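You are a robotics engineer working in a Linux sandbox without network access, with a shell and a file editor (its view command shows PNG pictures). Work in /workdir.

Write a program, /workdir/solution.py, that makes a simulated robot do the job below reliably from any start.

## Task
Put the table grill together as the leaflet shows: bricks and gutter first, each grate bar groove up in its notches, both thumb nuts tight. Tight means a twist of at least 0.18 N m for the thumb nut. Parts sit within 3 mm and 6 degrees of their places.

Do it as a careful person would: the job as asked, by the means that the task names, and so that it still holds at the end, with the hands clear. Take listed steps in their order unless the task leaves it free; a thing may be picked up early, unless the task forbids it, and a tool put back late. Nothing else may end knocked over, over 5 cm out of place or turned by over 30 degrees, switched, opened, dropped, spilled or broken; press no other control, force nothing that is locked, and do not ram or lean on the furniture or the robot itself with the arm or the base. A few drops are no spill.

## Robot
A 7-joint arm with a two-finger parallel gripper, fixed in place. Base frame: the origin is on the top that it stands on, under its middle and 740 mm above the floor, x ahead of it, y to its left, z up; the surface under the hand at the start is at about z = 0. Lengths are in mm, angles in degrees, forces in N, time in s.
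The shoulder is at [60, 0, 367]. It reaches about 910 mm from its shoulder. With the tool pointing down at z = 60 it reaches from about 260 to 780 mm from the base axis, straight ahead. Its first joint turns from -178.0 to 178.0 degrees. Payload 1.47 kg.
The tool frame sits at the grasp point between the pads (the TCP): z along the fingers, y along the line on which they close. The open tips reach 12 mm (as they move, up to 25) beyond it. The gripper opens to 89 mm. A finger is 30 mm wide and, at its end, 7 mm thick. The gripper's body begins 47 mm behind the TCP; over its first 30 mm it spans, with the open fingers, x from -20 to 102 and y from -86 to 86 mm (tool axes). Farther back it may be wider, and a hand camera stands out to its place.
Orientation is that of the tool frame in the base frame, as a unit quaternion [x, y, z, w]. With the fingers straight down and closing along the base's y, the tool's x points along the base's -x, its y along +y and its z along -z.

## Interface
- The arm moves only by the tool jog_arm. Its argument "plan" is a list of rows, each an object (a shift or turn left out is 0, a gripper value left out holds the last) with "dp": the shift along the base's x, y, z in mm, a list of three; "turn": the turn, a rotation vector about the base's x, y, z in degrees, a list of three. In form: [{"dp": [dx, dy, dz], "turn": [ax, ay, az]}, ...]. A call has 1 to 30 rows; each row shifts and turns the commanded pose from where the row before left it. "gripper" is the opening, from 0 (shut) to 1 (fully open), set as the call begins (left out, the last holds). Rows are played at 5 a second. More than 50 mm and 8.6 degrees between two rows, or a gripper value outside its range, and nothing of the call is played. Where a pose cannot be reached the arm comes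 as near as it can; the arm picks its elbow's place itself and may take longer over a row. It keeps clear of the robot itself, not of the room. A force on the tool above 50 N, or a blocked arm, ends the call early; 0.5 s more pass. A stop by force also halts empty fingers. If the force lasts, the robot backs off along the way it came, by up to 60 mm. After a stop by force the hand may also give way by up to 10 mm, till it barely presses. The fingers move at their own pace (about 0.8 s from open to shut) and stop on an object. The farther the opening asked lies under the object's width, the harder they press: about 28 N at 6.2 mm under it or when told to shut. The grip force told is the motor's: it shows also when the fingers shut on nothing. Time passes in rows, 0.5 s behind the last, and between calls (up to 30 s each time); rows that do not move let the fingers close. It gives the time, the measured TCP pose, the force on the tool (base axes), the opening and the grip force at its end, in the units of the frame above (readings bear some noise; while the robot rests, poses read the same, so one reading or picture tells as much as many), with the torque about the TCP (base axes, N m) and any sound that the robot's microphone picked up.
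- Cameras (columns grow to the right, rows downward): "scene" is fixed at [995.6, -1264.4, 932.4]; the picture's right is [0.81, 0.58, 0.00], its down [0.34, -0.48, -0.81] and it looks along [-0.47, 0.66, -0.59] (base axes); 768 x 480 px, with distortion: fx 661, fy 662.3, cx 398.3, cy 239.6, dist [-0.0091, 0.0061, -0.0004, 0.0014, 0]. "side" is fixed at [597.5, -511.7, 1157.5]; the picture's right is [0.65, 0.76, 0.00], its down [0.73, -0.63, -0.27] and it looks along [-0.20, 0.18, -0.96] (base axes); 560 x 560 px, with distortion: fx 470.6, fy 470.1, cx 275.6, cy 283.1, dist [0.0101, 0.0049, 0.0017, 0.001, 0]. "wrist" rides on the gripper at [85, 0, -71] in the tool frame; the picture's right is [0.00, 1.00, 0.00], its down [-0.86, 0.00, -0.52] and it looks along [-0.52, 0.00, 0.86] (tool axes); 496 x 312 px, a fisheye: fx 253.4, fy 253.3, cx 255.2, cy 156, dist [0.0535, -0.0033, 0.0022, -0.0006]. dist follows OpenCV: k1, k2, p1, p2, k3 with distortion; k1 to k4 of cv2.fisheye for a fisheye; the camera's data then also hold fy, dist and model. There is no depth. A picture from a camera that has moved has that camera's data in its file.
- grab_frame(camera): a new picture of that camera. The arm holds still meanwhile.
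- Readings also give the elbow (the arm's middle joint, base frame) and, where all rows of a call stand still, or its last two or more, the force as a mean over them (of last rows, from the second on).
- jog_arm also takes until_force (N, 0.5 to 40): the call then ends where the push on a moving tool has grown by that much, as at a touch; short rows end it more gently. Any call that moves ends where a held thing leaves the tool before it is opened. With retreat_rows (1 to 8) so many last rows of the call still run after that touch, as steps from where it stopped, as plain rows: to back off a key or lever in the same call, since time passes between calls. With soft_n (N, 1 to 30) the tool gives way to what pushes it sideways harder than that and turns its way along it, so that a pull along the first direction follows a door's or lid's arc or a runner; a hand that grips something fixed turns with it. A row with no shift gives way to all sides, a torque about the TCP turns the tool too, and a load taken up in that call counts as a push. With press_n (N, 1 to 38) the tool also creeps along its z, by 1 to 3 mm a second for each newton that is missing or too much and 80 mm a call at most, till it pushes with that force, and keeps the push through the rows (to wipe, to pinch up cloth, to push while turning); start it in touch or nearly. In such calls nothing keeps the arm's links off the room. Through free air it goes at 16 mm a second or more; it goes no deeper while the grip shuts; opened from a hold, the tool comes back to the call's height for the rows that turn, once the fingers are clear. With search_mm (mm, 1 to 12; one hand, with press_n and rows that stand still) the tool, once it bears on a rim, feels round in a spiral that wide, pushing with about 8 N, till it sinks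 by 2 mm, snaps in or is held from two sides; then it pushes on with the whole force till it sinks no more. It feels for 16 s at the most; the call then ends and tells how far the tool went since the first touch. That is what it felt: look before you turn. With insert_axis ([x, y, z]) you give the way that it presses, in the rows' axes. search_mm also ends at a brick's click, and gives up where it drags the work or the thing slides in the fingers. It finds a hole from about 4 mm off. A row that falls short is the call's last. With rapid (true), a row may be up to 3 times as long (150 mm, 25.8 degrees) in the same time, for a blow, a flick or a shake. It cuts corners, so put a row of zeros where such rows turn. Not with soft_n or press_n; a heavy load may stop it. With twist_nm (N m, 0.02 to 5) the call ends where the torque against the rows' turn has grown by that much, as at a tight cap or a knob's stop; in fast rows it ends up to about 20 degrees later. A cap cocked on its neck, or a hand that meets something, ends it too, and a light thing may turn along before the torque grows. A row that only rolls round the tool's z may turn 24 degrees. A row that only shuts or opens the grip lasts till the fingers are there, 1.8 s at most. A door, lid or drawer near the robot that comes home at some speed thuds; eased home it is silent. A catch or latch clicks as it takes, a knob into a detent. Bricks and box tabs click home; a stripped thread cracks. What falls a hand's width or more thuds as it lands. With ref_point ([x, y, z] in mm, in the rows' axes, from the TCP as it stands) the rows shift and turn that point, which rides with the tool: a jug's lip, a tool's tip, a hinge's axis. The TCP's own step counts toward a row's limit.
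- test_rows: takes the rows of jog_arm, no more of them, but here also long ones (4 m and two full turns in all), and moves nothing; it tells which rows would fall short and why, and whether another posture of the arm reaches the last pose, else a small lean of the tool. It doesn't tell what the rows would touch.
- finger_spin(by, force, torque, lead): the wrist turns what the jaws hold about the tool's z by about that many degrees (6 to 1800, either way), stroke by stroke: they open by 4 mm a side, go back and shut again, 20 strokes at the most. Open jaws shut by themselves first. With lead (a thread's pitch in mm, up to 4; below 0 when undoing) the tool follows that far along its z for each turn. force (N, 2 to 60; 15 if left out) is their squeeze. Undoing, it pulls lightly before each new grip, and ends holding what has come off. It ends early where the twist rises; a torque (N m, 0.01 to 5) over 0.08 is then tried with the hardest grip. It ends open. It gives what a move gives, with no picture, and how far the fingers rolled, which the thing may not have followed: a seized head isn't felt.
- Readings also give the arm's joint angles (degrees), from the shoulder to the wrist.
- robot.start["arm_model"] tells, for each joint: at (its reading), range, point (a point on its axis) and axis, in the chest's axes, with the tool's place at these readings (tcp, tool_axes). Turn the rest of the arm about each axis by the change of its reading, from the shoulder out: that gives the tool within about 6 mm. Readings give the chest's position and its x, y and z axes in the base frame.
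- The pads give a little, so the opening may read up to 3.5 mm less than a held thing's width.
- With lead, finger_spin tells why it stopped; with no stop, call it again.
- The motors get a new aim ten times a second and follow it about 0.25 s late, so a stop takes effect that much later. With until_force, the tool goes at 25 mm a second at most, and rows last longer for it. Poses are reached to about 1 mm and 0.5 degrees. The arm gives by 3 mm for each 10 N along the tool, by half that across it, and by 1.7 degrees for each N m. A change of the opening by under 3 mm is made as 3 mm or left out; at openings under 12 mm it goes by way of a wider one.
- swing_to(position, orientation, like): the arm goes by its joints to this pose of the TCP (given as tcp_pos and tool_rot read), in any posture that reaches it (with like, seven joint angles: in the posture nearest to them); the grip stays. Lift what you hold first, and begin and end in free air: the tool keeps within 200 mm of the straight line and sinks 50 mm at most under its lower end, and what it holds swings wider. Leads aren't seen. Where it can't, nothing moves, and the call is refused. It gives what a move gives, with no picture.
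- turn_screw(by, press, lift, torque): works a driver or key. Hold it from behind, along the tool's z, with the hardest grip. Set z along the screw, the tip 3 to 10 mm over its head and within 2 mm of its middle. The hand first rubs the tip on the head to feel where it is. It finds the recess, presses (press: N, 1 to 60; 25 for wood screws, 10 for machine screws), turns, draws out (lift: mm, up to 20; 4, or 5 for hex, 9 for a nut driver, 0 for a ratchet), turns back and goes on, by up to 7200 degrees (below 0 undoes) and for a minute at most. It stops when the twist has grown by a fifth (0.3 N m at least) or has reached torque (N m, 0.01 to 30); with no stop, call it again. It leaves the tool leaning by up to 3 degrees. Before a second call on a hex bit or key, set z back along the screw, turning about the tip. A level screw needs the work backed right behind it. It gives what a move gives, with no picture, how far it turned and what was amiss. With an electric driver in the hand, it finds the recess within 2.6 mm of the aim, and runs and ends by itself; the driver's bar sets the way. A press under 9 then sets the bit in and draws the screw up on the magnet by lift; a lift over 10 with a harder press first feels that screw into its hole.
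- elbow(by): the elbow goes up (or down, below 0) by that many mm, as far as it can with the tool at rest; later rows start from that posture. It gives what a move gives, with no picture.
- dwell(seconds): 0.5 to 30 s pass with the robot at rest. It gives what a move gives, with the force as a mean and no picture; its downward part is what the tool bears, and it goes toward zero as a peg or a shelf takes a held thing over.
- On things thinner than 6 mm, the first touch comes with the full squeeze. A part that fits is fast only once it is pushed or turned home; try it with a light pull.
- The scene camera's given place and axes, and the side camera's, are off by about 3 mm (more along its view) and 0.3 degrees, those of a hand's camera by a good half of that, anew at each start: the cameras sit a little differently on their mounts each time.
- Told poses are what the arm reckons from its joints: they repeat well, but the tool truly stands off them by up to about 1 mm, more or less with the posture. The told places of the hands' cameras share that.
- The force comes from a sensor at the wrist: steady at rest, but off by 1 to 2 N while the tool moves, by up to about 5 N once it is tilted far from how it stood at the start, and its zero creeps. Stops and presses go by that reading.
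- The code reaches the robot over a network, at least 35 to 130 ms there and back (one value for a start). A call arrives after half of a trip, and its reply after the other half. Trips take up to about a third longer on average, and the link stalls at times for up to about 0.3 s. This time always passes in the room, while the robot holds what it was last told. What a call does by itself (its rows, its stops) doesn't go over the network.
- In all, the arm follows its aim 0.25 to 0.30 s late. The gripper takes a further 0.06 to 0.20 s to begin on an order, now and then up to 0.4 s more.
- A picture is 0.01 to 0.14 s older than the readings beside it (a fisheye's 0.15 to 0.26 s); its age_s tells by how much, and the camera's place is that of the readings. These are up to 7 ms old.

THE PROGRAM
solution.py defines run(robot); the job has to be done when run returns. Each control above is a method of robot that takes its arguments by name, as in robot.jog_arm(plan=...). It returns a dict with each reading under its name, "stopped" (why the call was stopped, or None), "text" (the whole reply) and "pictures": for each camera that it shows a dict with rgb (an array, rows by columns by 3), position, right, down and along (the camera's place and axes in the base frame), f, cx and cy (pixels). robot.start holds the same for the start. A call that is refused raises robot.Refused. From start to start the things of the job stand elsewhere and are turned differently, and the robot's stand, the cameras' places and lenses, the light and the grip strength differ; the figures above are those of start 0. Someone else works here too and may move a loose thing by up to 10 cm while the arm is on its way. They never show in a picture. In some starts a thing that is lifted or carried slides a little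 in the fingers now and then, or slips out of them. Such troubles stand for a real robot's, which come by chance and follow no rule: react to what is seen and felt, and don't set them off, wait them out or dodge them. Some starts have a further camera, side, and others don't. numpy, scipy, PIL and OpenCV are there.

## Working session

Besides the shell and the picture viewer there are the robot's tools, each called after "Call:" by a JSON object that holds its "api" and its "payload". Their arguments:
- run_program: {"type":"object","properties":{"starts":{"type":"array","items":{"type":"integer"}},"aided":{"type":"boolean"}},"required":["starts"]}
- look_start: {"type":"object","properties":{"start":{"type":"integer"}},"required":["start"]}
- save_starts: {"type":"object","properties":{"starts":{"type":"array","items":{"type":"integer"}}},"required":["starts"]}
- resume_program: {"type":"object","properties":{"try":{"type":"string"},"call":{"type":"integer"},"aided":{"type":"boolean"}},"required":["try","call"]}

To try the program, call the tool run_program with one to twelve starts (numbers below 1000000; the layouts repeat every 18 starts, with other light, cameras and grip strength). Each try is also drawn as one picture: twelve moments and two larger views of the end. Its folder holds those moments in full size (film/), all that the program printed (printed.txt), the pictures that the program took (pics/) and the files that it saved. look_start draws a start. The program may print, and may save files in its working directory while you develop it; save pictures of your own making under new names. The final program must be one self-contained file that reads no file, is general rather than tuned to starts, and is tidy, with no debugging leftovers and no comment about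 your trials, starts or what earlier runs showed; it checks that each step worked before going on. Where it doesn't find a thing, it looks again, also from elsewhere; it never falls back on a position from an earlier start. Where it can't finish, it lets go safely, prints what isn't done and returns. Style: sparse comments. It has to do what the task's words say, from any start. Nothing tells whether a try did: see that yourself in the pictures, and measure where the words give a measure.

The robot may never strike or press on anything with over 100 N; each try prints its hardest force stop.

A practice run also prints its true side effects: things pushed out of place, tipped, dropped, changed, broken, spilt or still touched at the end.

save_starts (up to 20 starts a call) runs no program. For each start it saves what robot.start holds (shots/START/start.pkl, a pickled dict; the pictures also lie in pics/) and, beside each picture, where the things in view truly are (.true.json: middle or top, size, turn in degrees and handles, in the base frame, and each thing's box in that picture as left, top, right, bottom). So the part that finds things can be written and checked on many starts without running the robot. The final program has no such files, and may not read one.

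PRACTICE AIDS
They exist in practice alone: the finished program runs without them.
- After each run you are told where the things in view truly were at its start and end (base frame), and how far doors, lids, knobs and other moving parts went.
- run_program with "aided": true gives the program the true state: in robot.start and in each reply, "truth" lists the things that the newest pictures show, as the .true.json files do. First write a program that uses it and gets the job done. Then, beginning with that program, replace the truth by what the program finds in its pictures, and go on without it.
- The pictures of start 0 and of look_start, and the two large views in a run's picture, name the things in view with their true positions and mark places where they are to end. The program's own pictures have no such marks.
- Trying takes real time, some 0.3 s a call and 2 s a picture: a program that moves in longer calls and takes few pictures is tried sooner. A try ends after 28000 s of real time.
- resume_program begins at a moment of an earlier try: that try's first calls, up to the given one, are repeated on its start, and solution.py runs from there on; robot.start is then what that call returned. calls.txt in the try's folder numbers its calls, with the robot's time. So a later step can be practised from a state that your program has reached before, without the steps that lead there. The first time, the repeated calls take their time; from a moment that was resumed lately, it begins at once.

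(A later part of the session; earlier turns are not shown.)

```bash
cd /workdir && cat src/c_arm.py src/d_vision.py
```

```text
class Arm:
    """The robot's motions. `pose` is where the tool is, `aim` where it was sent, `holding` the width of what it holds."""

    def __init__(self, robot):
        self.robot = robot
        self.model = {key: np.array(value) for key, value in robot.start["arm_model"].items()}
        self.chest = np.array(robot.start["chest position"])
        self.holding = None
        self.read(robot.start)
        self.aim = self.pose

    def read(self, reply):
        self.pose = rigid(reply["tcp_pos"], Rotation.from_quat(reply["tool_rot"]).as_matrix())
        self.width = reply["gripper_width"]
        self.force = np.array(reply["ft_force"])
        self.torque = np.array(reply["wrist_torque"])
        self.joints = np.array(reply["joint angles"])
        self.stopped = reply["stopped"] or ""
        if self.stopped:
            self.aim = self.pose
        if self.holding and ("left the tool" in self.stopped or self.width < self.holding / 2):
            self.holding = None
            raise Lost("a part slipped out of the fingers")

    def forward(self, joints):
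        """Tool pose and Jacobian (per radian) at these joint angles."""
        model, chain, axes, points = self.model, frame(*self.chest), [], []
        for axis, point, turn in zip(model["axis"], model["point"], np.radians(joints - model["at"])):
            axes.append(chain[:3, :3] @ axis)
            points.append(apply(chain, point))
            rotation = cv2.Rodrigues(axis * turn)[0]
            chain = chain @ rigid(point - rotation @ point, rotation)
        pose = chain @ rigid(model["tcp"], model["tool_axes"].T)
        return pose, np.c_[np.cross(axes, pose[:3, 3] - points), axes].T

    def posture(self, pose):
        """Joint angles, elbow up and well inside their ranges, that reach the pose; else None."""
        bearing = np.degrees(np.arctan2(pose[1, 3], pose[0, 3] - self.model["point"][0, 0]))
        joints = np.array([bearing, 15, 0, 115, 0, 50, wrap(bearing - heading(pose))])
        low, high = (self.model["range"] + (2, -2)).T
        low[3] = STRAIGHTEST_ELBOW
        weight = np.array([1, 1, 1, 200, 200, 200])
        for _ in range(30):
            reached, jacobian = self.forward(joints)
            error = difference(reached, pose)
            if np.abs(error).max() < 0.2:
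                return joints
            error[3:] = np.radians(error[3:])
            system = np.vstack([jacobian * weight[:, None], np.diag([5, 5, 60, 5, 15, 5, 5])])
            step = np.degrees(np.linalg.lstsq(system, np.r_[error * weight, np.zeros(7)], rcond=None)[0])
            joints = np.clip(joints + step * min(1, 25 / np.abs(step).max()), low, high)
        return None

    def swing(self, pose):
        joints = self.posture(pose)
        if joints is None:
            raise Trouble("a pose is out of reach")
        self.aim = pose
        self.read(self.robot.swing_to(position=pose[:3, 3].tolist(), like=joints.tolist(),
                                      orientation=Rotation.from_matrix(pose[:3, :3]).as_quat().tolist()))
        if self.stopped:
            raise Trouble(f"the arm was stopped on its way: {self.stopped}")

    def move(self, pose, step=30.0, **options):
        """Goes straight to the pose. False if the move was stopped short."""
        start, change, self.aim = self.aim, difference(self.aim, pose), pose
        count = int(np.ceil(max(norm(change[:3]) / step, norm(change[3:]) / 6, 1)))
        rows = [{"dp": (change[:3] / count).tolist(), "turn": (change[3:] / count).tolist()}] * count
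        for first in range(0, count, 30):
            self.read(self.robot.jog_arm(plan=rows[first:first + 30], **options))
            if "row's line" in self.stopped:
                done = np.clip(difference(start, self.pose)[:3] @ change[:3] / (change[:3] @ change[:3] + 1e-6), 0, 1)
                self.aim = rigid(start[:3, 3] + done * change[:3], from_vector(done * change)[:3, :3] @ start[:3, :3])
            if self.stopped:
                return False
        return True

    def move_to_height(self, height, step=30.0, **options):
        return self.move(raised(self.aim, height - self.aim[2, 3]), step, **options)

    def wait(self, rows=2, **options):
        self.read(self.robot.jog_arm(plan=[{"dp": [0, 0, 0]}] * rows, **options))

    def grip(self, opening):
        self.holding = None
        self.wait(3, gripper=min(1.0, opening / FULL_OPENING))

    def picture(self):
        return self.robot.grab_frame(camera="wrist")["pictures"]["wrist"]


class View:
    """A wrist picture. `camera` is the camera's pose, with the mount's correction."""

    def __init__(self, picture, tool, opening, correction):
        self.tool, self.hand = tool, hand(round(opening))
        self.image = (255 * (picture["rgb"] / 255) ** 0.7).astype(np.float32)
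        self.focus, self.middle = np.array([picture["f"], picture["fy"]]), np.array([picture["cx"], picture["cy"]])
        self.bend = np.r_[picture["dist"][::-1], 1]
        axes = Rotation.from_matrix(np.c_[picture["right"], picture["down"], picture["along"]]).as_matrix()
        self.told = rigid(apply(tool, CAMERA_PLACE), axes)
        self.camera = self.told @ correction

    def project(self, points):
        local = apply(inv(self.camera), points)
        radius = np.hypot(local[..., :1], local[..., 1:2]) + 1e-9
        angle = np.arctan2(radius, local[..., 2:])
        return local[..., :2] / radius * angle * np.polyval(self.bend, angle ** 2) * self.focus + self.middle

    def sample(self, image, pixels, method=cv2.INTER_LINEAR):
        return cv2.remap(image, pixels.astype(np.float32), None, method)

    def shows(self, points, things):
        """Which points lie in the picture, with neither the hand nor these (shape, pose) before them."""
        pixels = self.project(points)
        seen = ((pixels > 4) & (pixels < np.array(self.image.shape[1::-1]) - 5)).all(1)
        for shape, pose in [(self.hand, self.tool), *things]:
            local, eye = apply(inv(pose), points), apply(inv(pose), self.camera[:3, 3])
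            near = np.flatnonzero(seen & blocked(local, eye, shape.bounds + (-2, 2)))
            seen[near] = ~blocked(local[near], eye, shape.core)
        return seen

    def clear(self):
        """The part of the picture that the fingers leave free."""
        mask = np.ones(self.image.shape[:2], np.float32)
        for box in self.hand.core:
            corners = self.project(apply(self.tool, list(itertools.product(*box))))
            cv2.fillConvexPoly(mask, cv2.convexHull(corners.round().astype(np.int32)), 0)
        return mask

    def traces(self, shape, pose, things, reach):
        """The visible edge points of a shape and how the picture changes across them."""
        points, along = apply(pose, shape.edges[:, :3]), shape.edges[:, 3:] @ pose[:3, :3].T
        pixels = self.project(points)
        tangent = self.project(points + along) - pixels
        length = norm(tangent, axis=1)
        seen = self.shows(points, [(shape, pose), *things]) & (length * norm(points - self.camera[:3, 3], axis=1) > 90)
        if seen.sum() < 6:
            return None
        points, pixels, tangent = points[seen], pixels[seen], tangent[seen] / length[seen, None]
        normal = tangent[:, ::-1] * (-1, 1)
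        offsets = np.arange(-reach - 1, reach + 1.1, 0.25)
        across = pixels[:, None] + offsets[:, None] * normal[:, None]
        profile = sum(self.sample(self.image, across + k * tangent[:, None], cv2.INTER_CUBIC) for k in (-1.2, 0, 1.2))
        slope = (profile[:, 4:] - profile[:, :-4]) / 3
        gain = np.stack([((self.project(points + step) - pixels) * normal).sum(1) for step in np.eye(3) / 10], 1) * 10
        return Traces(points, gain, offsets[2:-2], slope)


@dataclass
class Traces:
    points: np.ndarray
    gain: np.ndarray
    offsets: np.ndarray
    slope: np.ndarray

    @classmethod
    def joined(cls, several):
        if several := [each for each in several if each]:
            points, gain, slope = map(np.concatenate, zip(*((each.points, each.gain, each.slope) for each in several)))
            return cls(points, gain, several[0].offsets, slope)
        return None

    def jacobian(self, pose):
        """Pixels across each edge for each mm and degree along the axes of the pose."""
        gain, points = self.gain @ pose[:3, :3], apply(inv(pose), self.points)
        return np.c_[gain, np.radians(np.cross(points, gain))]

    def nearest(self, reach):
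        """Offset and weight of the best edge near each point. Bright areas spread a little in pictures."""
        strength, rows = norm(self.slope, axis=2), np.arange(len(self.slope))
        inner, offsets = strength[:, 1:-1], self.offsets[1:-1]
        merit = inner * (inner >= strength[:, :-2]) * (inner > strength[:, 2:]) * np.exp(-0.5 * (offsets / reach) ** 2)
        best = merit.argmax(1) + 1
        before, peak, after = (strength[rows, best + k] for k in (-1, 0, 1))
        offset = self.offsets[best] + 0.125 * (before - after) / np.minimum(before - 2 * peak + after, -1e-6)
        offset += 0.3 * np.sign(self.slope[rows, best].sum(1))
        return offset, (merit.max(1) > 0) * (peak > 7) * np.minimum(peak / 25, 1) ** 2


def refine(views, shape, pose, spread, things=(), axes=np.eye(4), credit=0):
    """Fits a shape's pose to the edges in the views.

    `spread` tells how far it may shift and turn along `axes`, which are given in the shape's own frame.
    Returns the pose and the share of its edges that the picture shows: of the long ones or the ends, whichever is less.
    """
    change, prior = np.zeros(6), np.diag(1 / (np.array(spread) + 1e-4) ** 2)
    for reach in (3, 2.5, 2, 1.5, 1.2, 1.2):
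        moved = pose @ axes @ from_vector(change)
        traces = Traces.joined(view.traces(shape, moved @ inv(axes), things, reach) for view in views)
        if not traces:
            return pose, credit / (credit + 1)
        jacobian, (offset, weight) = traces.jacobian(moved), traces.nearest(reach)
        step = np.zeros(6)
        for _ in range(3):
            trust = weight / (1 + ((offset - jacobian @ step) / (0.4 * reach)) ** 2)
            step = np.linalg.solve(jacobian.T * trust @ jacobian + prior, jacobian.T @ (trust * offset) - prior @ change)
        change += step
    matched = (weight > 0.2) & (np.abs(offset - jacobian @ step) < 1)
    telling = np.abs(traces.jacobian(moved @ inv(axes))[:, :2])
    share = min((matched @ telling + credit) / (telling.sum(0) + credit + 1))
    return pose @ axes @ from_vector(change) @ inv(axes), share


def slide(view, shape, pose, things, reach=60):
    """The pose, shifted along its length to where the view shows the shape's long top edges begin and end."""
    half, side = shape.bounds[0, :2, 1]
    top = shape.edges[:, 2].max()
    ridges = np.vstack([line((-half - reach, y, top), (half + reach, y, top), 1) for y in (-side, side)])
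    traces = view.traces(Shape(shape.solid, ridges, shape.core), pose, things, 1)
    if not traces:
        return pose
    x, strength = apply(inv(pose), traces.points)[:, 0], np.minimum(norm(traces.slope, axis=2).max(1) / 40, 1)
    shifts = np.arange(-reach, reach + 1)
    covered = np.abs(x - shifts[:, None]) < half
    usual = np.median(strength[covered[reach]]) if covered[reach].any() else 1
    return pose @ frame(shifts[np.argmax(covered @ (strength - usual / 2) - np.abs(shifts) / 100)])


def fit(view, kind, pose, things):
    """The pose of a part that lies about here, and the share of its edges that the view shows."""
    pose, share = refine([view], kind.shape, pose, (4, 4, 0, 0, 0, 0 if kind is NUT else 3), things)
    if kind in (BAR, SHIELD, GUTTER):
        pose, share = refine([view], kind.shape, slide(view, kind.shape, pose, things), (1.5, 1, 0, 0, 0, 1), things)
    return pose, share


def calibrate(views, shape, pose):
    """Fits the correction of the camera's mount along with the pose of a shape that lies on the table."""
    spread = np.r_[10, 10, 0.3, 0.05, 0.05, 5, 2.5, 2.5, 2.5, 0.2, 0.2, 0.2]
    change, prior = np.zeros(12), np.diag(1 / spread ** 2)
    for reach in (5, 4, 3, 3, 2.5, 2, 1.5, 1.2, 1.2, 1.2):
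        moved, rows = pose @ from_vector(change[:6]), []
        for view in views:
            view.camera = view.told @ from_vector(change[6:])
            traces = view.traces(shape, moved, (), reach)
            if traces:
                rows.append(np.c_[traces.jacobian(moved), -traces.jacobian(view.camera), *traces.nearest(reach)])
        jacobian, offset, weight = np.split(np.vstack(rows), (12, 13), axis=1)
        weighted = jacobian * weight / (1 + (offset / (0.4 * reach)) ** 2)
        change += np.linalg.solve(weighted.T @ jacobian + prior, weighted.T @ offset[:, 0] - prior @ change)
    return from_vector(change[6:]), pose @ from_vector(change[:6])


CELL = 2.0


def features(image, seen, colour):
    """Two layers of edge direction and one of the colour's match."""
    image = cv2.GaussianBlur(image, None, 1)
    dx, dy = (cv2.Sobel(image, -1, *order) / 8 for order in ((1, 0), (0, 1)))
    cos, sin, energy = (dy * dy - dx * dx).sum(2), -2 * (dx * dy).sum(2), (dx * dx + dy * dy).sum(2)
    layers = np.dstack([cos / (energy + 30), sin / (energy + 30), colour(*cv2.split(image + 1))])
    layers *= cv2.erode(seen, np.ones((7, 7)))[..., None]
    return cv2.GaussianBlur(layers.astype(np.float32), None, 1)


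def plan_view(view, centre, height, cells, colour):
    """The picture's features as a map of a level plane."""
    steps = np.arange(-2 * cells[0], 2 * cells[0] + 1) * CELL / 2, np.arange(-2 * cells[1], 2 * cells[1] + 1) * CELL / 2
    x, y = np.meshgrid(*steps)
    pixels = view.project(np.dstack([x + centre[0], y + centre[1], np.full_like(x, height)]))
    return features(view.sample(view.image, pixels), view.sample(view.clear, pixels), colour)[::2, ::2]


def stencil(shape, height, yaw, cells, tinted):
    """What plan_view shows of a shape's edges at one height, and of its top."""
    def mark(points, layer, values):
        spots = (apply(frame(yaw=yaw), points)[:, :2] / CELL + cells).round().astype(int)
        np.add.at(layers[..., layer], (spots[:, 1], spots[:, 0]), values)

    layers = np.zeros((2 * cells[1] + 1, 2 * cells[0] + 1, 3), np.float32)
    edges = shape.edges[(np.abs(shape.edges[:, 2] - height) < 3) & (shape.edges[:, 5] == 0)]
    twice = 2 * (np.arctan2(edges[:, 4], edges[:, 3]) + np.radians(yaw))
    lengthwise = np.abs(edges[:, 3]) > 0.7
    weights = np.where(lengthwise, lengthwise.sum(), (~lengthwise).sum()) ** -0.6
    mark(edges[:, :3], 0, np.cos(twice) * weights / weights.sum())
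    mark(edges[:, :3], 1, np.sin(twice) * weights / weights.sum())
    if tinted:
        inside, around = shape.cover
        mark(inside, 2, 1 / len(inside))
        mark(around, 2, -1 / len(around))
    return layers


def search(view, shape, heights, colour, least, guess, reach, swing):
    """Scores and level poses within reach (mm) and swing (degrees) of a guess where the view shows the shape, best first."""
    radius = norm(np.abs(shape.bounds[0, :2]).max(1))
    turns = int(swing * np.radians(radius) / (1.5 * CELL) + 0.5)
    yaws = heading(guess) + (np.linspace(-swing, swing, 2 * turns + 1) if turns else np.zeros(1))
    corners = np.vstack([apply(frame(yaw=yaw), shape.corners) for yaw in yaws])
    cells = (corners.max(0)[:2] / CELL).astype(int) + 8
    margin = (np.broadcast_to(reach, 2) / CELL).astype(int)
    scores = 0
    for index, height in enumerate(heights):
        plan = plan_view(view, guess[:2, 3], guess[2, 3] + height, cells + margin, colour)
        scores += np.array([cv2.matchTemplate(plan, stencil(shape, height, yaw, cells, index == 0), cv2.TM_CCORR)
                            for yaw in yaws]) / len(heights)
    best, found = scores.max(0), []
    x, y = np.meshgrid(*(np.arange(-count, count + 1) * CELL for count in margin))
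    spots = np.dstack([x, y, 0 * x]) + guess[:3, 3]
    while len(found) < 12 and best.max() > least:
        row, column = np.unravel_index(best.argmax(), best.shape)
        pose = frame(*spots[row, column], yaws[scores[:, row, column].argmax()])
        found.append((best.max(), pose))
        best[(np.abs(apply(inv(pose), spots)[..., :2]) < np.diff(shape.bounds[0, :2]).T - 1).all(2)] = -1
    return found
```

```bash
cd /workdir && cat src/e_job.py
```

```text
CARRY_HEIGHT = 155
ATTEMPTS = 8
FIRST_LOOKS = ((290, -330, 0), (420, -120, 0), (250, -520, -90))
# Camera places (x and y from the firebox, yaw, pitch) and what tends to lie there.
LOOKOUTS = (
    ((260, -90, 0, 20), (BRICK, NUT)),
    ((260, 190, 0, 20), (NUT, HANDLE, BRICK)),
    ((175, 290, 0, 10), (RAIL, GUTTER, SHIELD, HANDLE)),
    ((80, 390, 90, 10), (RAIL, GUTTER, SHIELD, HANDLE)),
    ((80, -320, -90, 20), (BAR,)),
)
FURTHER_LOOKOUTS = ((260, 290, 0, 20), (130, 350, 90, 10), (150, 230, 0, 10), (170, 0, 0, 10), (260, -120, 0, 20),
                    (170, -300, -90, 20), (0, -340, -90, 20))
SIDE_LOOKS = ((-20, -100), (-20, 100), (80, 25), (-100, -30), (-110, 70), (-120, -110), (-190, 0), (-200, 110))
# Places before the firebox, in its frame, where a fallen part can be laid down.
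BENCH = [frame(x, y, 0, yaw) for x in (-110, -50, 10) for y in (-195, -235) for yaw in range(0, 360, 30)]
NUDGES = [shift(0.55 * np.sqrt(k + 1), 137.5 * k) for k in range(1, 19)]
SAG = 4.5  # how far a part may slide down in the fingers


class Workplace:
    """What is known of the things on the table, and the looks that tell it."""

    def __init__(self, robot):
        self.arm = Arm(robot)
        self.correction = np.eye(4)
        self.box = None
        self.area = None
        self.parts, self.racks, self.misses = [], [], []

    def things(self, *but, box=None):
        """The known (shape, pose) on the table."""
        box = self.box if box is None else box
        parts = [(part.kind.shape, part.pose if part.seat is None else box @ part.seat)
                 for part in self.parts if part not in but]
        return [(FIREBOX, box), *parts, (ROBOT_FOOT, np.eye(4))]

    def loose(self, kind):
        return [part for part in self.parts if part.kind is kind and part.seat is None]

    def missing(self, kind):
        return len(kind.seats) - sum(part.kind is kind for part in self.parts)

    def missed(self, pose):
        """How often a grasp has failed on a part in this pose."""
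        return sum(norm(miss[:3, 3] - pose[:3, 3]) < 4 for miss, _ in self.misses)

    def clearance(self, shape, pose, part, limit=5):
        """How near a shape comes to things other than the part, up to the limit."""
        near = [thing for thing in self.things(part) + self.racks if norm(thing[1][:2, 3] - pose[:2, 3]) < 350]
        return min([gap(shape, pose, *thing, limit) for thing in near], default=limit)

    def inset(self, shape, pose):
        """How far a shape lies within the area of the job's things."""
        points = apply(pose, shape.corners)[:, :2]
        return min((points - self.area[:, 0]).min(), (self.area[:, 1] - points).min())

    def overhang(self, tool, opening):
        """The cost of reaching out beyond the job's things, where furniture may stand."""
        points = apply(tool, hand(opening).skin[::8])
        return max(0, (self.area[:, 0] - points[:, :2]).max() - 50, (points[:, :2] - self.area[:, 1]).max() - 40) / 5

    def aloft(self, tool, rise=0.0):
        """The tool's pose, raised: clear of the robot's foot, and leaning in from the table's end."""
        x, y, z = tool[:3, 3]
        lean = frame(roll=np.clip((y - self.box[1, 3] - 290) / 4.3, 0, 20))
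        return rigid((max(x, 305) if abs(y) < 190 else x, y, z + rise), (lean @ tool)[:3, :3])

    def look(self, pose=None):
        if pose is not None:
            self.arm.swing(pose)
        self.arm.wait()
        return View(self.arm.picture(), self.arm.pose, self.arm.width, self.correction)

    def look_around(self, spot, yaw):
        """Up to three views of a spot from different sides."""
        views = []
        self.arm.grip(12.5)
        for x, y in SIDE_LOOKS:
            camera = frame(*spot[:2], 0, yaw) @ downward(x, y, 310, 0, min(20 - x / 5, 35))
            tool = self.aloft(camera @ inv(frame(*CAMERA_PLACE)))
            if len(views) < 3 and self.overhang(tool, 12.5) < 4 and self.arm.posture(tool) is not None:
                views.append(self.look(tool))
        return views

    def find_firebox(self):
        for swing, (x, y, yaw) in itertools.product((30, 180), FIRST_LOOKS):
            view = self.look(downward(x, y, 250, yaw))
            for _, pose in search(view, FIREBOX, (100, 76, 35), dark, 0.25, frame(x, y, 0, 90), 120, swing)[:1]:
                turned = [downward(*(pose[:2, 3] + 35 * np.array(corner)), 250, yaw)
                          for corner, yaw in (((1, -1), 90), ((1, 1), -90), ((1, 0), 180))]
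                views = [view] + [self.look(tool) for tool in turned]
                correction, self.box = calibrate(views, FIREBOX, pose)
                if all(refine([each], FIREBOX, self.box, (1, 1, 0, 0, 0, 0.5))[1] > 0.5 for each in views):
                    self.correction = correction
                    return
        raise Trouble("the firebox was not found")

    def fit_firebox(self, view, guess, spread):
        return refine([view], FIREBOX_TOP, guess, (spread, spread, 0, 0, 0, spread / 2), self.things(box=guess)[1:])

    def refind_firebox(self, part):
        """Looks at the whole firebox, with the part in hand, in case that it has been moved."""
        for ahead in (0, 70, -50):
            view = self.look(downward(*self.box[:2, 3], 270, heading(self.arm.aim)) @ frame(ahead))
            part.pose = view.tool @ part.held
            guesses = [guess for reach, swing in ((20, 8), (110, 25))
                       for _, guess in search(view, FIREBOX_TOP, (100, 76), dark, 0, self.box, reach, swing)[:1]]
            pose, share = max((self.fit_firebox(view, guess, 4) for guess in (self.box, *guesses)), key=lambda fit: fit[1])
            if share > 0.5:
                self.box = pose if norm(difference(self.box, pose)) > 2 else self.box
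                return
        raise Trouble("the firebox is not where it was")

    def notice(self, view, kind, guess, reach, swing, count=1, allowance=0.0):
        """Notes up to so many further loose parts of the kind that the view shows around the guess, and returns them."""
        things, swing, least = self.things(), 0 if kind is NUT else swing, kind.merit - allowance
        candidates, found = [], []
        for score, pose in search(view, kind.shape, kind.levels, kind.colour, least - 1, guess, reach, swing):
            if any(gap(kind.shape, pose, *thing) < -3 for thing in things):
                continue
            pose, share = fit(view, kind, pose, things)
            if score + share > least and share > 0.5 - allowance and self.missed(pose) < 3:
                candidates.append((score + share, pose))
        for _, pose in sorted(candidates, key=lambda candidate: -candidate[0]):
            if len(found) < count and all(gap(kind.shape, pose, *thing) > -1 for thing in self.things()):
                found.append(Part(kind, pose))
                self.parts.append(found[-1])
        return found

    def survey(self, *kinds):
        further = [(place, LEAFLET_ORDER) for place in FURTHER_LOOKOUTS]
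        for (x, y, yaw, pitch), likely in (*LOOKOUTS, *further):
            wanted = [kind for kind in likely if kind in kinds and self.missing(kind)]
            camera = downward(*(self.box[:2, 3] + (x, y)), 305, yaw, pitch)
            tool = camera @ inv(frame(*CAMERA_PLACE))
            if not wanted or self.arm.posture(tool) is None:
                continue
            view = self.look(tool)
            for kind in wanted:
                guess = frame(*apply(camera, (-150, 0, 250))[:2], kind.rest, 90 * (kind is BAR))
                swing = 90 if kind in (BRICK, HANDLE) or likely is LEAFLET_ORDER else 30
                self.notice(view, kind, guess, 230, swing, self.missing(kind))

    def prepare(self):
        self.find_firebox()
        self.survey(*LEAFLET_ORDER)
        self.racks = [(rack, part.pose) for kind, rack in ((RAIL, RAIL_RACK), (SHIELD, RAIL_RACK), (BAR, BAR_RACK))
                      for part in self.loose(kind)]
        points = np.vstack([apply(pose, shape.skin) for shape, pose in self.things()[:-1]])
        self.area = np.c_[points.min(0), points.max(0)][:2]


@dataclass
class Plan:
    """How to move a part: by which grip, from which of its equal poses, and to which pose in the firebox's frame."""

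    grip: Grip
    take: np.ndarray
    goal: np.ndarray


class Planner(Workplace):
    """Chooses grips and poses that keep the hand clear of things."""

    def above(self, tool, kind, pose):
        """The tool's pose for carrying a part over this pose."""
        return self.aloft(tool, CARRY_HEIGHT - kind.shape.bottom(pose))

    def vantage(self, tool, kind, pose):
        """The tool's pose, moved on until the camera stands beyond the near end of the part."""
        beyond = apply(inv(tool) @ pose, kind.shape.corners)[:, 0].max() + 5 - CAMERA_PLACE[0]
        further = tool @ frame(max(beyond, 0))
        return tool if self.arm.posture(further) is None else further

    def posture_above(self, tool, kind, pose):
        """The arm's posture above this pose of the tool; None unless both are in reach."""
        return None if self.arm.posture(tool) is None else self.arm.posture(self.above(tool, kind, pose))

    def room(self, tool, opening, part):
        """The cost of having the hand here, by how near it comes to things."""
        if tilt(tool) < 113 or hand(opening).bottom(tool) < 0.3:
            return np.inf
        least = self.clearance(hand(opening), tool, part)
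        return 5 - least + 4 * max(0, 1.5 - least) + self.overhang(tool, opening)

    def blindness(self, tool):
        """The cost of placing with the camera turned away from the firebox's middle."""
        return norm(apply(inv(self.box) @ tool, CAMERA_PLACE)[:2] * (1, 0.5)) / 100

    def takes(self, part, pose, grips, turns):
        """The costs, grips and equal poses for taking the part from a pose, best first."""
        options = []
        for grip, yaw in itertools.product(grips, turns):
            take = pose @ frame(yaw=yaw)
            tool = take @ grip.pose
            failures = sum(norm(difference(tool, miss)) < 10 for _, miss in self.misses if grip.lie is not None)
            options.append((grip.cost + self.room(tool, grip.opening, part) + 8 * failures, grip, take))
        return sorted(options, key=lambda option: option[0])

    def can_take(self, part, pose, grips):
        return any(cost < 12 and self.posture_above(pose @ grip.pose, part.kind, pose) is not None
                   for cost, grip, _ in self.takes(part, pose, grips, (0,)))

    def plan(self, part, grips, turns, goals, limit=np.inf, suits=lambda pose: True):
        """The cheapest way to bring the part to one of the goals for its grip, if any is cheaper than the limit."""
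        @functools.cache
        def gives(grip):
            tools = [(self.box @ goal @ inv(grip.held), goal) for goal in goals(grip)]
            options = [(self.room(tool, grip.release, part) + self.blindness(tool), tool, goal) for tool, goal in tools]
            return sorted(options, key=lambda option: option[0])

        def travel(start, end):
            way = (self.arm.forward(joints)[0] for joints in np.linspace(start, end, 7)[1:-1])
            return abs(end[6] - start[6]) / 200 + max(self.overhang(tool, 40) for tool in way) / 2

        best = None
        for cost, grip, take in self.takes(part, part.pose, grips, turns):
            if cost >= limit or (start := self.posture_above(take @ grip.pose, part.kind, take)) is None:
                continue
            cost += travel(self.arm.joints, start)
            for more, tool, goal in gives(grip):
                if cost + more >= limit or (end := self.posture_above(tool, part.kind, self.box @ goal)) is None:
                    continue
                more += travel(start, end)
                if cost + more < limit and suits(self.box @ goal):
                    limit, best = cost + more, Plan(grip, take, goal)
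        return best

    def plan_seating(self, part, seat, grips, turns, limit=np.inf):
        goals = [seat @ frame(yaw=yaw) for yaw in part.kind.turns]
        return self.plan(part, grips, turns, lambda grip: goals, limit)

    def is_free(self, part, pose):
        """Whether the part could be gripped and lifted straight up from this pose."""
        kind = part.kind
        return (all(self.clearance(kind.shape, raised(pose, height), part) > 4 for height in range(15, 120, 15))
                and any(self.clearance(hand(grip.opening), pose @ frame(yaw=yaw) @ grip.pose, part) > 1.5
                        for grip in kind.grips for yaw in kind.turns))

    def plan_tug(self, part):
        """The grip, the tool's pose and the shift by which a part can be drawn free, if there are any."""
        kind, options = part.kind, []
        for cost, grip, take in self.takes(part, part.pose, kind.tugs, kind.turns):
            before = take @ grip.pose @ frame(z=-35)
            if cost < np.inf and self.posture_above(before, kind, take) is not None:
                options.append((cost + self.room(before, grip.opening, part), grip, take @ grip.pose))
        for _, grip, tool in sorted(options, key=lambda option: option[0])[:2]:
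            for length, bearing in itertools.product(range(20, 141, 20), range(0, 360, 30)):
                way = [shift(each, bearing) for each in range(10, length + 11, 10)]
                if (self.inset(kind.shape, way[-1] @ part.pose) > -15
                        and all(self.is_free(part, step @ part.pose) for step in way[-2:])
                        and all(self.clearance(kind.shape, step @ part.pose, part) > 2
                                and self.clearance(hand(grip.opening), step @ tool, part) > 0 for step in way)):
                    return grip, tool, way[-1]
        return None


class Handler(Planner):
    """Takes parts up and puts them down."""

    def draw_out(self, part, grip, tool, change):
        """Drags a part over the table."""
        arm, before = self.arm, tool @ frame(z=-35)
        high = self.above(before, part.kind, part.pose)
        arm.grip(grip.opening)
        arm.swing(high)
        if arm.move(before, step=5, until_force=8) and arm.move(tool, step=3, until_force=5):
            arm.grip(0)
            arm.move(change @ raised(tool, 1), step=3, until_force=8)
            part.pose = frame(*(arm.pose - tool)[:2, 3]) @ part.pose
            arm.grip(grip.opening)
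        arm.move(arm.aim @ frame(z=-35))
        arm.move(high)

    def is_still_there(self, part):
        """Looks at the part from close by. After a grasp has failed here, a doubtful look is passed."""
        pose, share = refine([self.look()], part.kind.shape, part.pose, (0.3, 0.3, 0, 0, 0, 0.2), self.things(part),
                             credit=20)
        return share > 0.4 and norm(difference(part.pose, pose)) < 3 or self.missed(part.pose) > 0

    def pick(self, part, grip):
        """Takes the part and lifts it to carrying height. False if the fingers didn't get it."""
        arm, tool, fallen = self.arm, part.pose @ grip.pose, grip.lie is not None
        high = self.above(tool, part.kind, part.pose)
        taken = (arm.move(raised(tool, 30), step=5, until_force=8) and (fallen or self.is_still_there(part))
                 and arm.move(tool, step=3, until_force=5))
        if taken:
            arm.grip(0)
            taken = -2 - 2 * fallen < arm.width - grip.width < 2 + 5 * fallen
        if taken:
            arm.holding = arm.width
            part.held = frame(*apply(inv(arm.pose), tool[:3, 3]) * (1, 0, 1)) @ grip.held
            taken = arm.move(raised(tool, 40), step=5, until_force=9) if fallen else arm.move(raised(tool, 24), step=8)
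            if not taken:
                arm.move(tool, step=3, until_force=9)
        if not taken:
            self.misses.append((part.pose, tool))
            arm.grip(grip.opening)
            arm.move_to_height(max(arm.aim[2, 3], tool[2, 3] + 30))
        arm.move(high)
        return taken

    def touch_down(self, level):
        """Lowers the tool toward this level until it bears. Returns how far above it that is."""
        self.arm.move_to_height(level - 2, step=0.8, until_force=1.5)
        return self.arm.pose[2, 3] - level

    def lower(self, goal, entry, slack):
        """Feels the held part down to the goal, trying around where it catches. False if it stays caught."""
        arm, level = self.arm, goal[2, 3]
        arm.move(raised(goal, entry + 20))
        arm.move(raised(goal, entry + SAG + 3), step=2.5, until_force=2)
        centre, nudges, lowest = arm.aim, iter(NUDGES), np.inf
        while (height := self.touch_down(level)) > slack:
            arm.move_to_height(level + height + 3)
            if height < lowest - 2.5:
                centre, nudges, lowest = arm.aim, iter(NUDGES), height
                continue
            nudge = next(nudges, None)
            aside = centre if nudge is None else nudge @ centre
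            arm.move(raised(aside, arm.aim[2, 3] - centre[2, 3]), step=1, until_force=3)
            if nudge is None:
                return self.touch_down(level) < slack + SAG
        return True

    def rise(self, part):
        """Lifts the hand straight out and up to carrying height."""
        arm, tool = self.arm, self.arm.aim
        high = self.above(tool, part.kind, tool @ part.held)
        if high[2, 3] > tool[2, 3] + 10:
            arm.move_to_height(min(high[2, 3], tool[2, 3] + part.kind.entry + 20), step=10)
            arm.move(high)

    def let_go(self, part, opening):
        self.arm.grip(opening)
        self.rise(part)

    def put_down(self, part, grip, pose):
        """Brings the held part to this pose on the table or in its rack."""
        arm, tool = self.arm, pose @ inv(part.held)
        self.rise(part)
        arm.swing(self.above(tool, part.kind, pose))
        self.lower(tool, 15, 10)
        arm.move_to_height(tool[2, 3] - 4, step=0.8, until_force=3)
        part.pose = pose
        self.let_go(part, grip.release if grip.lie is None else grip.opening)

    def hover(self, part, plan):
        part.pose = plan.take
        self.arm.grip(plan.grip.opening)
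        self.arm.swing(self.above(plan.take @ plan.grip.pose, part.kind, plan.take))

    def transfer(self, part, plan):
        """Moves a fallen part to its goal on the table. False if the fingers didn't get it."""
        self.hover(part, plan)
        taken = self.pick(part, plan.grip)
        if taken:
            self.put_down(part, plan.grip, self.box @ plan.goal)
        return taken

    def find_in_hand(self, view, part):
        """Corrects where the part sits in the fingers."""
        spread = {RAIL: (0, 0.3, 2, 0.5, 0.1, 0.5), BRICK: (1, 0.3, 2, 0.1, 0.2, 0.3), HANDLE: (1, 0.3, 1, 0.1, 0.2, 0.3),
                  NUT: (0, 0.3, 0.5, 0.1, 0.2, 0.3)}.get(part.kind, (0.2, 0.3, 0.5, 0.1, 0.1, 0.3))
        part.pose, _ = refine([view], part.kind.shape, view.tool @ part.held, spread, axes=inv(part.held))
        part.held = inv(view.tool) @ part.pose

    def insert(self, part, goal):
        """Sets the held part into its seat. False if it doesn't go in."""
        kind = part.kind
        view = self.look(self.above(self.box @ goal @ inv(part.held), kind, self.box @ goal))
        self.find_in_hand(view, part)
        box, share = self.fit_firebox(view, self.box, 0.5)
        if share < 0.55 or norm(difference(self.box, box)) > 1.5:
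            self.refind_firebox(part)
            box = self.box
            self.arm.swing(self.above(box @ goal @ inv(part.held), kind, box @ goal))
        return self.lower(box @ goal @ inv(part.held), kind.entry, kind.slack)

    def tighten(self):
        arm = self.arm
        arm.holding = None
        for _ in range(5):
            arm.read(arm.robot.finger_spin(by=900, torque=0.26, lead=1))
            arm.aim = arm.pose
            if arm.stopped:
                break

    def is_seated(self, part, goal):
        """Looks from where the hand has risen to, and if need be from nearer the firebox's middle."""
        kind, target = part.kind, self.box @ goal
        tool = self.vantage(self.arm.aim, kind, target)
        for share_of_way in (0, 0.3):
            view = self.look(frame(*share_of_way * (self.box[:2, 3] - apply(tool, CAMERA_PLACE)[:2])) @ tool)
            part.pose, share = refine([view], kind.shape, target, (2, 2, 0.5, 0.2, 0.2, 1), self.things(part))
            if share > 0.4 and norm(difference(target, part.pose)[:3]) < 3:
                return True
        return False


class Job(Handler):
    """The leaflet's steps, and what to do when a part has fallen."""

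    def approach(self, kind, seat):
        """Brings the hand over a loose part of the kind and finds it from there. Returns it and its plan."""
        for _ in range(ATTEMPTS):
            if not self.loose(kind):
                self.survey(kind)
            if not self.loose(kind):
                break
            part = max(self.loose(kind), key=lambda each: norm(each.pose[:2, 3]))
            if kind.tugs and not self.is_free(part, part.pose) and (tug := self.plan_tug(part)):
                self.draw_out(part, *tug)
                continue
            plan = self.plan_seating(part, seat, kind.grips, kind.turns)
            if plan is None:
                raise Trouble(f"a {kind.name} is out of reach")
            self.arm.grip(plan.grip.opening)
            view = self.look(self.vantage(self.above(plan.take @ plan.grip.pose, kind, plan.take), kind, plan.take))
            self.parts.remove(part)
            found = self.notice(view, kind, plan.take, 20, 8, allowance=0.3)
            if found and norm(difference(plan.take, found[0].pose)) < 8:
                return found[0], plan
            if not found and not self.notice(view, kind, plan.take, 120, 90):
                self.survey(kind)
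        raise Trouble(f"no {kind.name} was found")

    def carry(self, part, plan):
        """Takes the part to its seat and lets go of it there. False if it stays where it was."""
        home = part.pose
        try:
            if not self.pick(part, plan.grip) or not self.insert(part, plan.goal):
                return False
            if part.kind is NUT:
                self.tighten()
            self.let_go(part, plan.grip.release)
            return True
        finally:
            if self.arm.holding:
                self.put_down(part, plan.grip, home)

    def install(self, kind, seat):
        for _ in range(ATTEMPTS):
            part, plan = self.approach(kind, seat)
            if self.carry(part, plan) and self.is_seated(part, plan.goal):
                part.seat = seat
                return
        raise Trouble(f"a {kind.name} could not be put in place")
```

```bash
cd /workdir && cat src/t_debug.py dev.py off.py ed.py sm.py lg.py; ls runs | tail -20
```

```text
import pickle, time, os, traceback
np.set_printoptions(precision=2, suppress=True, linewidth=200)
LOG = open('log.txt', 'w'); VIEWS = []; NCALL = [0]; T0 = time.time()
def log(*a): print(*a, file=LOG, flush=True)
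def v6(p): return to_vector(p)
KNOWN = ("joints allow a turn about the tool's z of", 'stopped', 'text', 't', 'tcp_pos', 'tool_rot', 'ft_force', 'mean force', 'wrist_torque', 'gripper_width', 'gripper_force', 'joint angles', 'elbow', 'chest position', 'chest axes', 'pictures', 'truth')
class Proxy:
    def __init__(s, r): s.r = r; s.start = r.start; s.Refused = r.Refused; s._g = 0
    def __getattr__(s, n):
        def call(**k):
            NCALL[0] += 1
            r = getattr(s.r, n)(**k)
            if n != 'grab_frame':
                if n == 'finger_spin': log('    TEXT', r['stopped'])
                o = {a: b for a, b in k.items() if a not in ('plan', 'like', 'orientation', 'position')}
                log(f"    #{NCALL[0]} t={r.get('t')} {n} {len(k.get('plan', ()))} {o} p={r['tcp_pos']} w={r['gripper_width']}/{r['gripper_force']} F={r['ft_force']} M={r['wrist_torque']}", (r['stopped'] or '')[:70],
                    *[f'{a}={b}' for a, b in r.items() if a not in KNOWN and 'stopped' not in a])
            s.last = r; s.grip = r.get('gripper_force', getattr(s, '_g', 0)); s._g = s.grip
            return r
        return call
def spy(owner, name, fmt):
    f = owner[name] if isinstance(owner, dict) else getattr(owner, name)
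    def g(*a, **k):
        r = f(*a, **k)
        try: fmt(r, *a, **k)
        except Exception: log(traceback.format_exc())
        return r
    if isinstance(owner, dict): owner[name] = g
    else: setattr(owner, name, g)
def state(job):
    return dict(correction=job.correction, box=job.box, area=job.area, racks=[(s is BAR_RACK, p) for s, p in job.racks], model=job.arm.model, chest=job.arm.chest, aim=job.arm.aim,
                parts=[(LEAFLET_ORDER.index(p.kind), p.pose, p.seat) for p in job.parts])
def on_look(view, job, *a):
    view.n = NCALL[0]
    pickle.dump(dict(pic=job.arm.robot.last['pictures']['wrist'], pose=job.arm.pose, w=job.arm.width, state=state(job), truth=job.arm.robot.last.get('truth')), open(f'view{NCALL[0]:04d}.pkl', 'wb'))
    log(f'  LOOK {NCALL[0]}', 'aim error', difference(job.arm.aim, job.arm.pose))
    for t in job.arm.robot.last.get('truth') or ():
        c = apply(inv(job.arm.pose), t['centre'])
        if norm(c) < 85 and job.arm.robot.grip > 5: log('  TRUE in hand', t['name'], c, 'yaw %.0f' % ((t['yaw'] - heading(job.arm.pose) + 45) % 90 - 45), 'tilt', t['tilt'])
spy(Job, 'look', on_look)
def shape_name(s): return next((k.name for k in LEAFLET_ORDER if k.shape is s), 'box')
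def on_refine(r, views, shape, pose, spread, things=(), axes=np.eye(4), credit=0):
    if len(views) > 1: return
    log(f'  refine {shape_name(shape)} share {r[1]:.2f} change', v6(inv(pose @ axes) @ r[0] @ axes), 'at', r[0][:3, 3], '%.2f' % heading(r[0]))
    pickle.dump((views[0].n, shape_name(shape), pose, r[0]), open('fits.pkl', 'ab'))
spy(globals(), 'refine', on_refine)
spy(globals(), 'slide', lambda r, view, shape, pose, *a: log('  slide %.2f' % (inv(pose) @ r)[0, 3]))
spy(globals(), 'search', lambda r, view, shape, *a: log('  search', shape_name(shape), np.array([x[0] for x in r])))
spy(Job, 'plan', lambda r, job, part, grips, *a, **k: log(f'  plan {part.kind.name}', r and f'grip {grips.index(r.grip)} take psi %.0f give psi %.0f' % (heading(r.take @ r.grip.pose), heading(job.box @ r.goal @ r.grip.pose))))
spy(Job, 'refind_firebox', lambda r, job, part: log('  REFIND'))
_lower = Job.lower
def lower(job, goal, entry, slack):
    arm = job.arm; mv = arm.move; tries = []
    def move(pose, step=30.0, **o):
        r = mv(pose, step, **o)
        if o.get('until_force') == 1.5:
            d = difference(goal, arm.pose); R = job.box[:3, :3].T
            tries.append(1); log('  TRY uvz', R @ d[:3], 'rot', R @ d[3:], 'F', R @ arm.force, 'M', R @ arm.torque)
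        return r
    arm.move = move
    try: r = _lower(job, goal, entry, slack)
    finally: del arm.move
    log('  LOWER', r, len(tries))
    if r and FEEL and entry in (12, 22, 35) and arm.holding:
        home = arm.aim; arm.move(raised(home, 4)); mid = arm.aim; out = []
        for axis in (0, 1):
            e = job.box[:3, axis]; ends = []
            for sign in (1, -1):
                arm.move(frame(*e * 3.5 * sign) @ mid, step=0.5, until_force=1.5)
                ends.append(difference(goal, arm.pose)[:3] @ e); arm.move(mid)
            out += ['uv'[axis], np.array(ends), 'mid %.2f' % np.mean(ends)]
        log('  WINDOW', entry, *out); arm.move(home, step=1)
    return r
Job.lower = lower
spy(Job, 'pick', lambda r, job, part, grip: log('  HELD', r))
spy(Job, 'find_in_hand', lambda r, job, view, part: log('  INHAND', part.kind.name, '0 lifted'))
spy(Job, 'is_still_there', lambda r, job, part: log('  THERE', part.kind.name, r))
spy(Job, 'draw_out', lambda r, job, part, *a: log('DRAWN', part.kind.name))
spy(Job, 'put_down', lambda r, *a: log('PUT BACK'))
spy(Job, 'is_seated', lambda r, *a: log('  SEATED', r))
_prepare = Job.prepare
def prepare(job):
    _prepare(job)
Job.prepare = prepare
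FEEL = False; EXTRA = []
def on_install(r, job, kind, seat):
    log(f'DONE {kind.name} call {NCALL[0]} real {time.time() - T0:.0f}')
    pickle.dump(state(job), open(f'state{NCALL[0]:04d}.pkl', 'wb'))
spy(Job, 'install', on_install)
spy(Job, 'prepare', lambda r, job: (log('PREPARED call', NCALL[0], v6(job.correction), [job.missing(k) for k in LEAFLET_ORDER]), pickle.dump(state(job), open(f'state{NCALL[0]:04d}.pkl', 'wb'))))
def restore(robot, path):
    s = pickle.load(open(path, 'rb')); robot.start = dict(robot.start, arm_model=s['model']); robot.start['chest position'] = s['chest']
    NCALL[0] = int(path[-8:-4]); job = Job(robot); job.arm.aim = s['aim']
    job.correction, job.box, job.area, job.racks = s['correction'], s['box'], s['area'], [(BAR_RACK if k else RAIL_RACK, p) for k, p in s['racks']]
    job.parts = [Part(LEAFLET_ORDER[k], p, None if q is None else min(LEAFLET_ORDER[k].seats, key=lambda x: norm(x - q))) for k, p, q in s['parts']]
    return job
def drop(job, part, plan, rng):
    """Lets the held part fall somewhere on its way."""
    arm = job.arm; goal = job.above(job.box @ plan.goal @ inv(part.held), part.kind, job.box @ plan.goal); start = arm.aim
    f = max(0, rng.uniform(-0.3, 1)); d = difference(start, goal)
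    at = lambda f: rigid(start[:3, 3] + f * d[:3], from_vector(f * d)[:3, :3] @ start[:3, :3])
    j0, j1 = arm.posture(start), arm.posture(goal); at = lambda f: arm.forward(j0 + f * (j1 - j0))[0]
    arm.swing(at(max(0, f - 0.15))); arm.holding = None
    arm.move(at(min(1, f + 0.1)) @ frame(roll=rng.normal() * 6, pitch=rng.normal() * 3), gripper=min(1, (arm.width + 25) / 88))
    arm.wait(5)
def collect(job, count, rng):
    for kind in LEAFLET_ORDER:
        for seat in kind.seats:
            if any(p.seat is seat for p in job.parts): continue
            if SKIP[0] > 0: SKIP[0] -= 1; job.install(kind, seat); continue
            if count == 0: return
            count -= 1
            try:
                part, plan = job.approach(kind, seat)
                if not job.pick(part, plan.grip): continue
                drop(job, part, plan, rng)
            except Lost: pass
            except Trouble: log(traceback.format_exc()); continue
            fell = job.arm.pose @ part.held; job.parts.remove(part)
            views = job.look_around(fell[:3, 3], np.degrees(np.arctan2(fell[1, 3], fell[0, 3])))
            T = job.arm.robot.grab_frame(camera='scene').get('truth')
            pickle.dump(dict(kind=LEAFLET_ORDER.index(kind), fell=fell, views=[v.n for v in views], truth=T), open(f'drop{NCALL[0]:04d}.pkl', 'wb'))
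COLLECT = None; SKIP = [0]
def run(robot):
    robot = Proxy(robot)
    try:
        if RESUME: job = restore(robot, RESUME)
        else: job = Job(robot); job.prepare()
        if COLLECT:
            seed = int(abs(robot.start['pictures']['wrist']['rgb'].sum())); SKIP[0], count = COLLECT[min(COLLECT, key=lambda k: norm(apply(job.box, (0, -20, 0))[:2] - k))]
            return collect(job, count, np.random.default_rng(seed))
        for kind in LEAFLET_ORDER[:UPTO]:
            for seat in kind.seats:
                if not any(p.seat is seat for p in job.parts): job.install(kind, seat)
    except Exception:
        log(traceback.format_exc()); print(traceback.format_exc()[-100:]); robot.grab_frame(camera='scene')
import pickle,glob,json,time,sys
SCORES=[]
for f in sorted(glob.glob('/workdir/src/[a-g]_*.py')): exec(compile(open(f).read().replace('        best[(np.abs(apply','        SCORES.append(best.max()); best[(np.abs(apply'),f,'exec'))
np.set_printoptions(precision=2,suppress=True,linewidth=200)
def survey(s,corr=np.eye(4)):
    return {d['name']:View(d['pic'],d['pose'],d['w'],corr) for d in pickle.load(open(glob.glob(f'/workdir/runs/00[89]_start{s}/survey.pkl')[0],'rb'))}
def truth(s):
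    T={}
    for c in('scene','side'):
        try: t=json.load(open(f'/workdir/shots/{s}/pics/000_{c}.true.json'))['things']
        except FileNotFoundError: continue
        for x in t: T[(x['name'],tuple(x['centre']))]=x['yaw']
    return T
def xyy(p): return np.r_[p[:3,3],heading(p)]
def draw(view,items,s=2,things=()):
    im=cv2.resize(np.ascontiguousarray(view.image[:,:,::-1]).astype('u1'),None,fx=s,fy=s,interpolation=cv2.INTER_CUBIC)
    for k,(shape,pose) in enumerate(items):
        P=apply(pose,shape.edges[:,:3]);P=P[view.shows(P,[*items,*things])]
        for p in view.project(P): cv2.circle(im,tuple(np.round(p*s+(s-1)/2).astype(int)),0,[(0,255,0),(0,0,255),(255,0,255)][k%3],-1)
    return im
def sheet(ims,cols,out='/workdir/v/a.png'):
    ims=list(ims)
    while len(ims)%cols: ims.append(0*ims[0])
    cv2.imwrite(out,np.vstack([np.hstack(ims[i:i+cols]) for i in range(0,len(ims),cols)]))
def rundir(r): return r if r.startswith('/') else (glob.glob(f'/workdir/runs/{r}') or glob.glob(f'/workdir/runs/{r}*'))[0]
def loadview(r,n):
    d=pickle.load(open(f'{rundir(r)}/view{n:04d}.pkl','rb'));v=View(d['pic'],d['pose'],d['w'],d['state']['correction']);v.state=d['state'];return v
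def fits(r,n):
    f=open(f'{rundir(r)}/fits.pkl','rb');o=[]
    try:
        while 1:
            x=pickle.load(f)
            if x[0]==n:o.append(x[1:])
    except EOFError: return o
SH={k.name:k.shape for k in LEAFLET_ORDER};SH['box']=FIREBOX
def show(r,ns,cols=2,s=2,marks=True):
    ims=[]
    for n in ns:
        v=loadview(r,n);im=draw(v,[(SH[k],q) for k,p,q in fits(r,n)] if marks else [],s);cv2.putText(im,f'{r} {n}',(4,16),0,0.5,(0,255,255),1);ims.append(im)
    sheet(ims,cols)
def rectify(v,F,ax,val,xr,yr,res=0.2,g=0.6,grid=5):
    i,j={'z':(0,1),'u':(1,2),'v':(0,2)}[ax];k=3-i-j
    X,Y=np.meshgrid(np.arange(*xr,res),np.arange(yr[1],yr[0],-res));P=np.zeros(X.shape+(3,));P[...,i]=X;P[...,j]=Y;P[...,k]=val
    im=v.sample(v.image,v.project(apply(F,P)),cv2.INTER_CUBIC);im=np.ascontiguousarray((255*(np.clip(im,0,255)/255)**g).astype('u1')[:,:,::-1])
    for x in range(-300,300,grid):
        for y in range(-300,300,grid):
            p=(int(round((x-xr[0])/res)),int(round((yr[1]-y)/res)));cv2.circle(im,p,0,(0,0,255),-1)
            if y==0 and x%(2*grid)==0: cv2.putText(im,str(x),(p[0]-10,im.shape[0]-3),0,0.4,(0,255,255),1)
            if x==0: cv2.putText(im,str(y),(0,p[1]+4),0,0.4,(0,255,255),1)
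    return im
if __name__=='__main__': show(sys.argv[1],[int(x) for x in sys.argv[3:]],2 if sys.argv[2]!='s' else 3,2 if sys.argv[2]!='s' else 1,sys.argv[2]=='m')
exec(open('/workdir/dev.py').read().split("if __name__")[0])
def loadjob(s):
    if isinstance(s,str): s=pickle.load(open(s,'rb'))
    job=Job.__new__(Job);arm=job.arm=Arm.__new__(Arm);arm.model,arm.chest=s['model'],s['chest'];arm.aim=arm.pose=s['aim'];arm.joints=arm.posture(s['aim']);job.misses=[]
    job.correction, job.box, job.area = s['correction'], s['box'], s['area']
    job.parts = [Part(LEAFLET_ORDER[k], p, None if q is None else min(LEAFLET_ORDER[k].seats, key=lambda x: norm(x - q))) for k, p, q in s['parts']]
    job.racks=[(BAR_RACK if r[0] else RAIL_RACK,r[1]) if isinstance(r,tuple) else (RAIL_RACK,r) for r in s['racks']]
    if not any(isinstance(r,tuple) for r in s['racks']): job.racks+=[(BAR_RACK,p.pose) for p in job.loose(BAR)]
    return job
def firststate(d): return sorted(glob.glob(d+'/state*.pkl'))[0]
def sub(p,*pairs):
    p='/workdir/src/'+p;s=open(p).read()
    for a,b in zip(pairs[::2],pairs[1::2]):
        assert s.count(a)==1,(p,a,s.count(a)); s=s.replace(a,b)
    open(p,'w').write(s)
def cut(p,a,b,new):
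    p='/workdir/src/'+p;s=open(p).read();assert s.count(a)==1,(a,s.count(a));i=s.index(a);j=s.index(b,i+1) if b else len(s)
    open(p,'w').write(s[:i]+new+s[j:])
import sys,re,glob
for d in sorted(glob.glob(f'/workdir/runs/{sys.argv[1]}*'),key=lambda x:int(x.split('start')[1])):
    L=open(d+'/log.txt').read().split('\n');out=[];cur='';fell=[]
    for l in L:
        if l.startswith('  LOWER'): cur+=l.split()[2]+('' if 'True' in l else '!')+','
        if l.startswith('PUT BACK'): cur+='PB,'
        if l.startswith('  plan'): cur+='.'
        if 'left the tool' in l: cur+='LOST,'
        if l.startswith('  HELD') and 'False' in l: cur+='NH,'
        if l.startswith('DRAWN'): cur+='DR,'
        if l.startswith('FELL'): fell.append(l)
        if l.startswith('  SEATED False'): cur+='NS,'
        if l.startswith('    #') and 'stopped' in l and 'as much as' not in l and 'twist' not in l and 'left the' not in l: cur+='['+l.split()[0]+']'
        if 'sound' in l: cur+='(snd)'
        if l.startswith('DONE'): out.append(l.split()[2 if l.split()[2]!='call' else 1][:3]+cur[1:].rstrip(','));cur=''
    print(d.split('_start')[-1],' '.join(out),'|',cur,[x for x in L if 'Trouble:' in x or 'Error' in x][-1:])
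    for f in fell: print('     ',f)
import sys,re
d,a,b=sys.argv[1],int(sys.argv[2]),int(sys.argv[3]);mode=sys.argv[4] if len(sys.argv)>4 else ''
import glob
n=0
for l in open(glob.glob(f'/workdir/runs/{d}')[0]+'/log.txt'):
    l=l.rstrip()
    m=re.match(r'    #(\d+)',l)
    if m: n=int(m.group(1))
    if a<=n<=b:
        if m:
            if 'q' in mode and 'stopped' not in l and 'sound' not in l: continue
            if 'q' in mode and 'as much as' in l and 't' not in mode: continue
            l=re.sub(r' t=\S+','',l).replace('jog_arm','j').replace("'",'').replace(', ',' ').replace('until_force','uf')[3:170]
        if l.startswith('  LOOK'): l=l.split('aim')[0]
        if l.startswith('  refine'): l=l.replace('change','')
        print(re.sub(r' +',' ',l))
025_start33
025_start34
025_start35
025_start36
025_start37
025_start38
025_start39
025_start40
025_start41
026_start22
026_start23
026_start29
027_start23
027_start29
028_start30
028_start31
028_start32
028_start33
028_start36
028_start37
```

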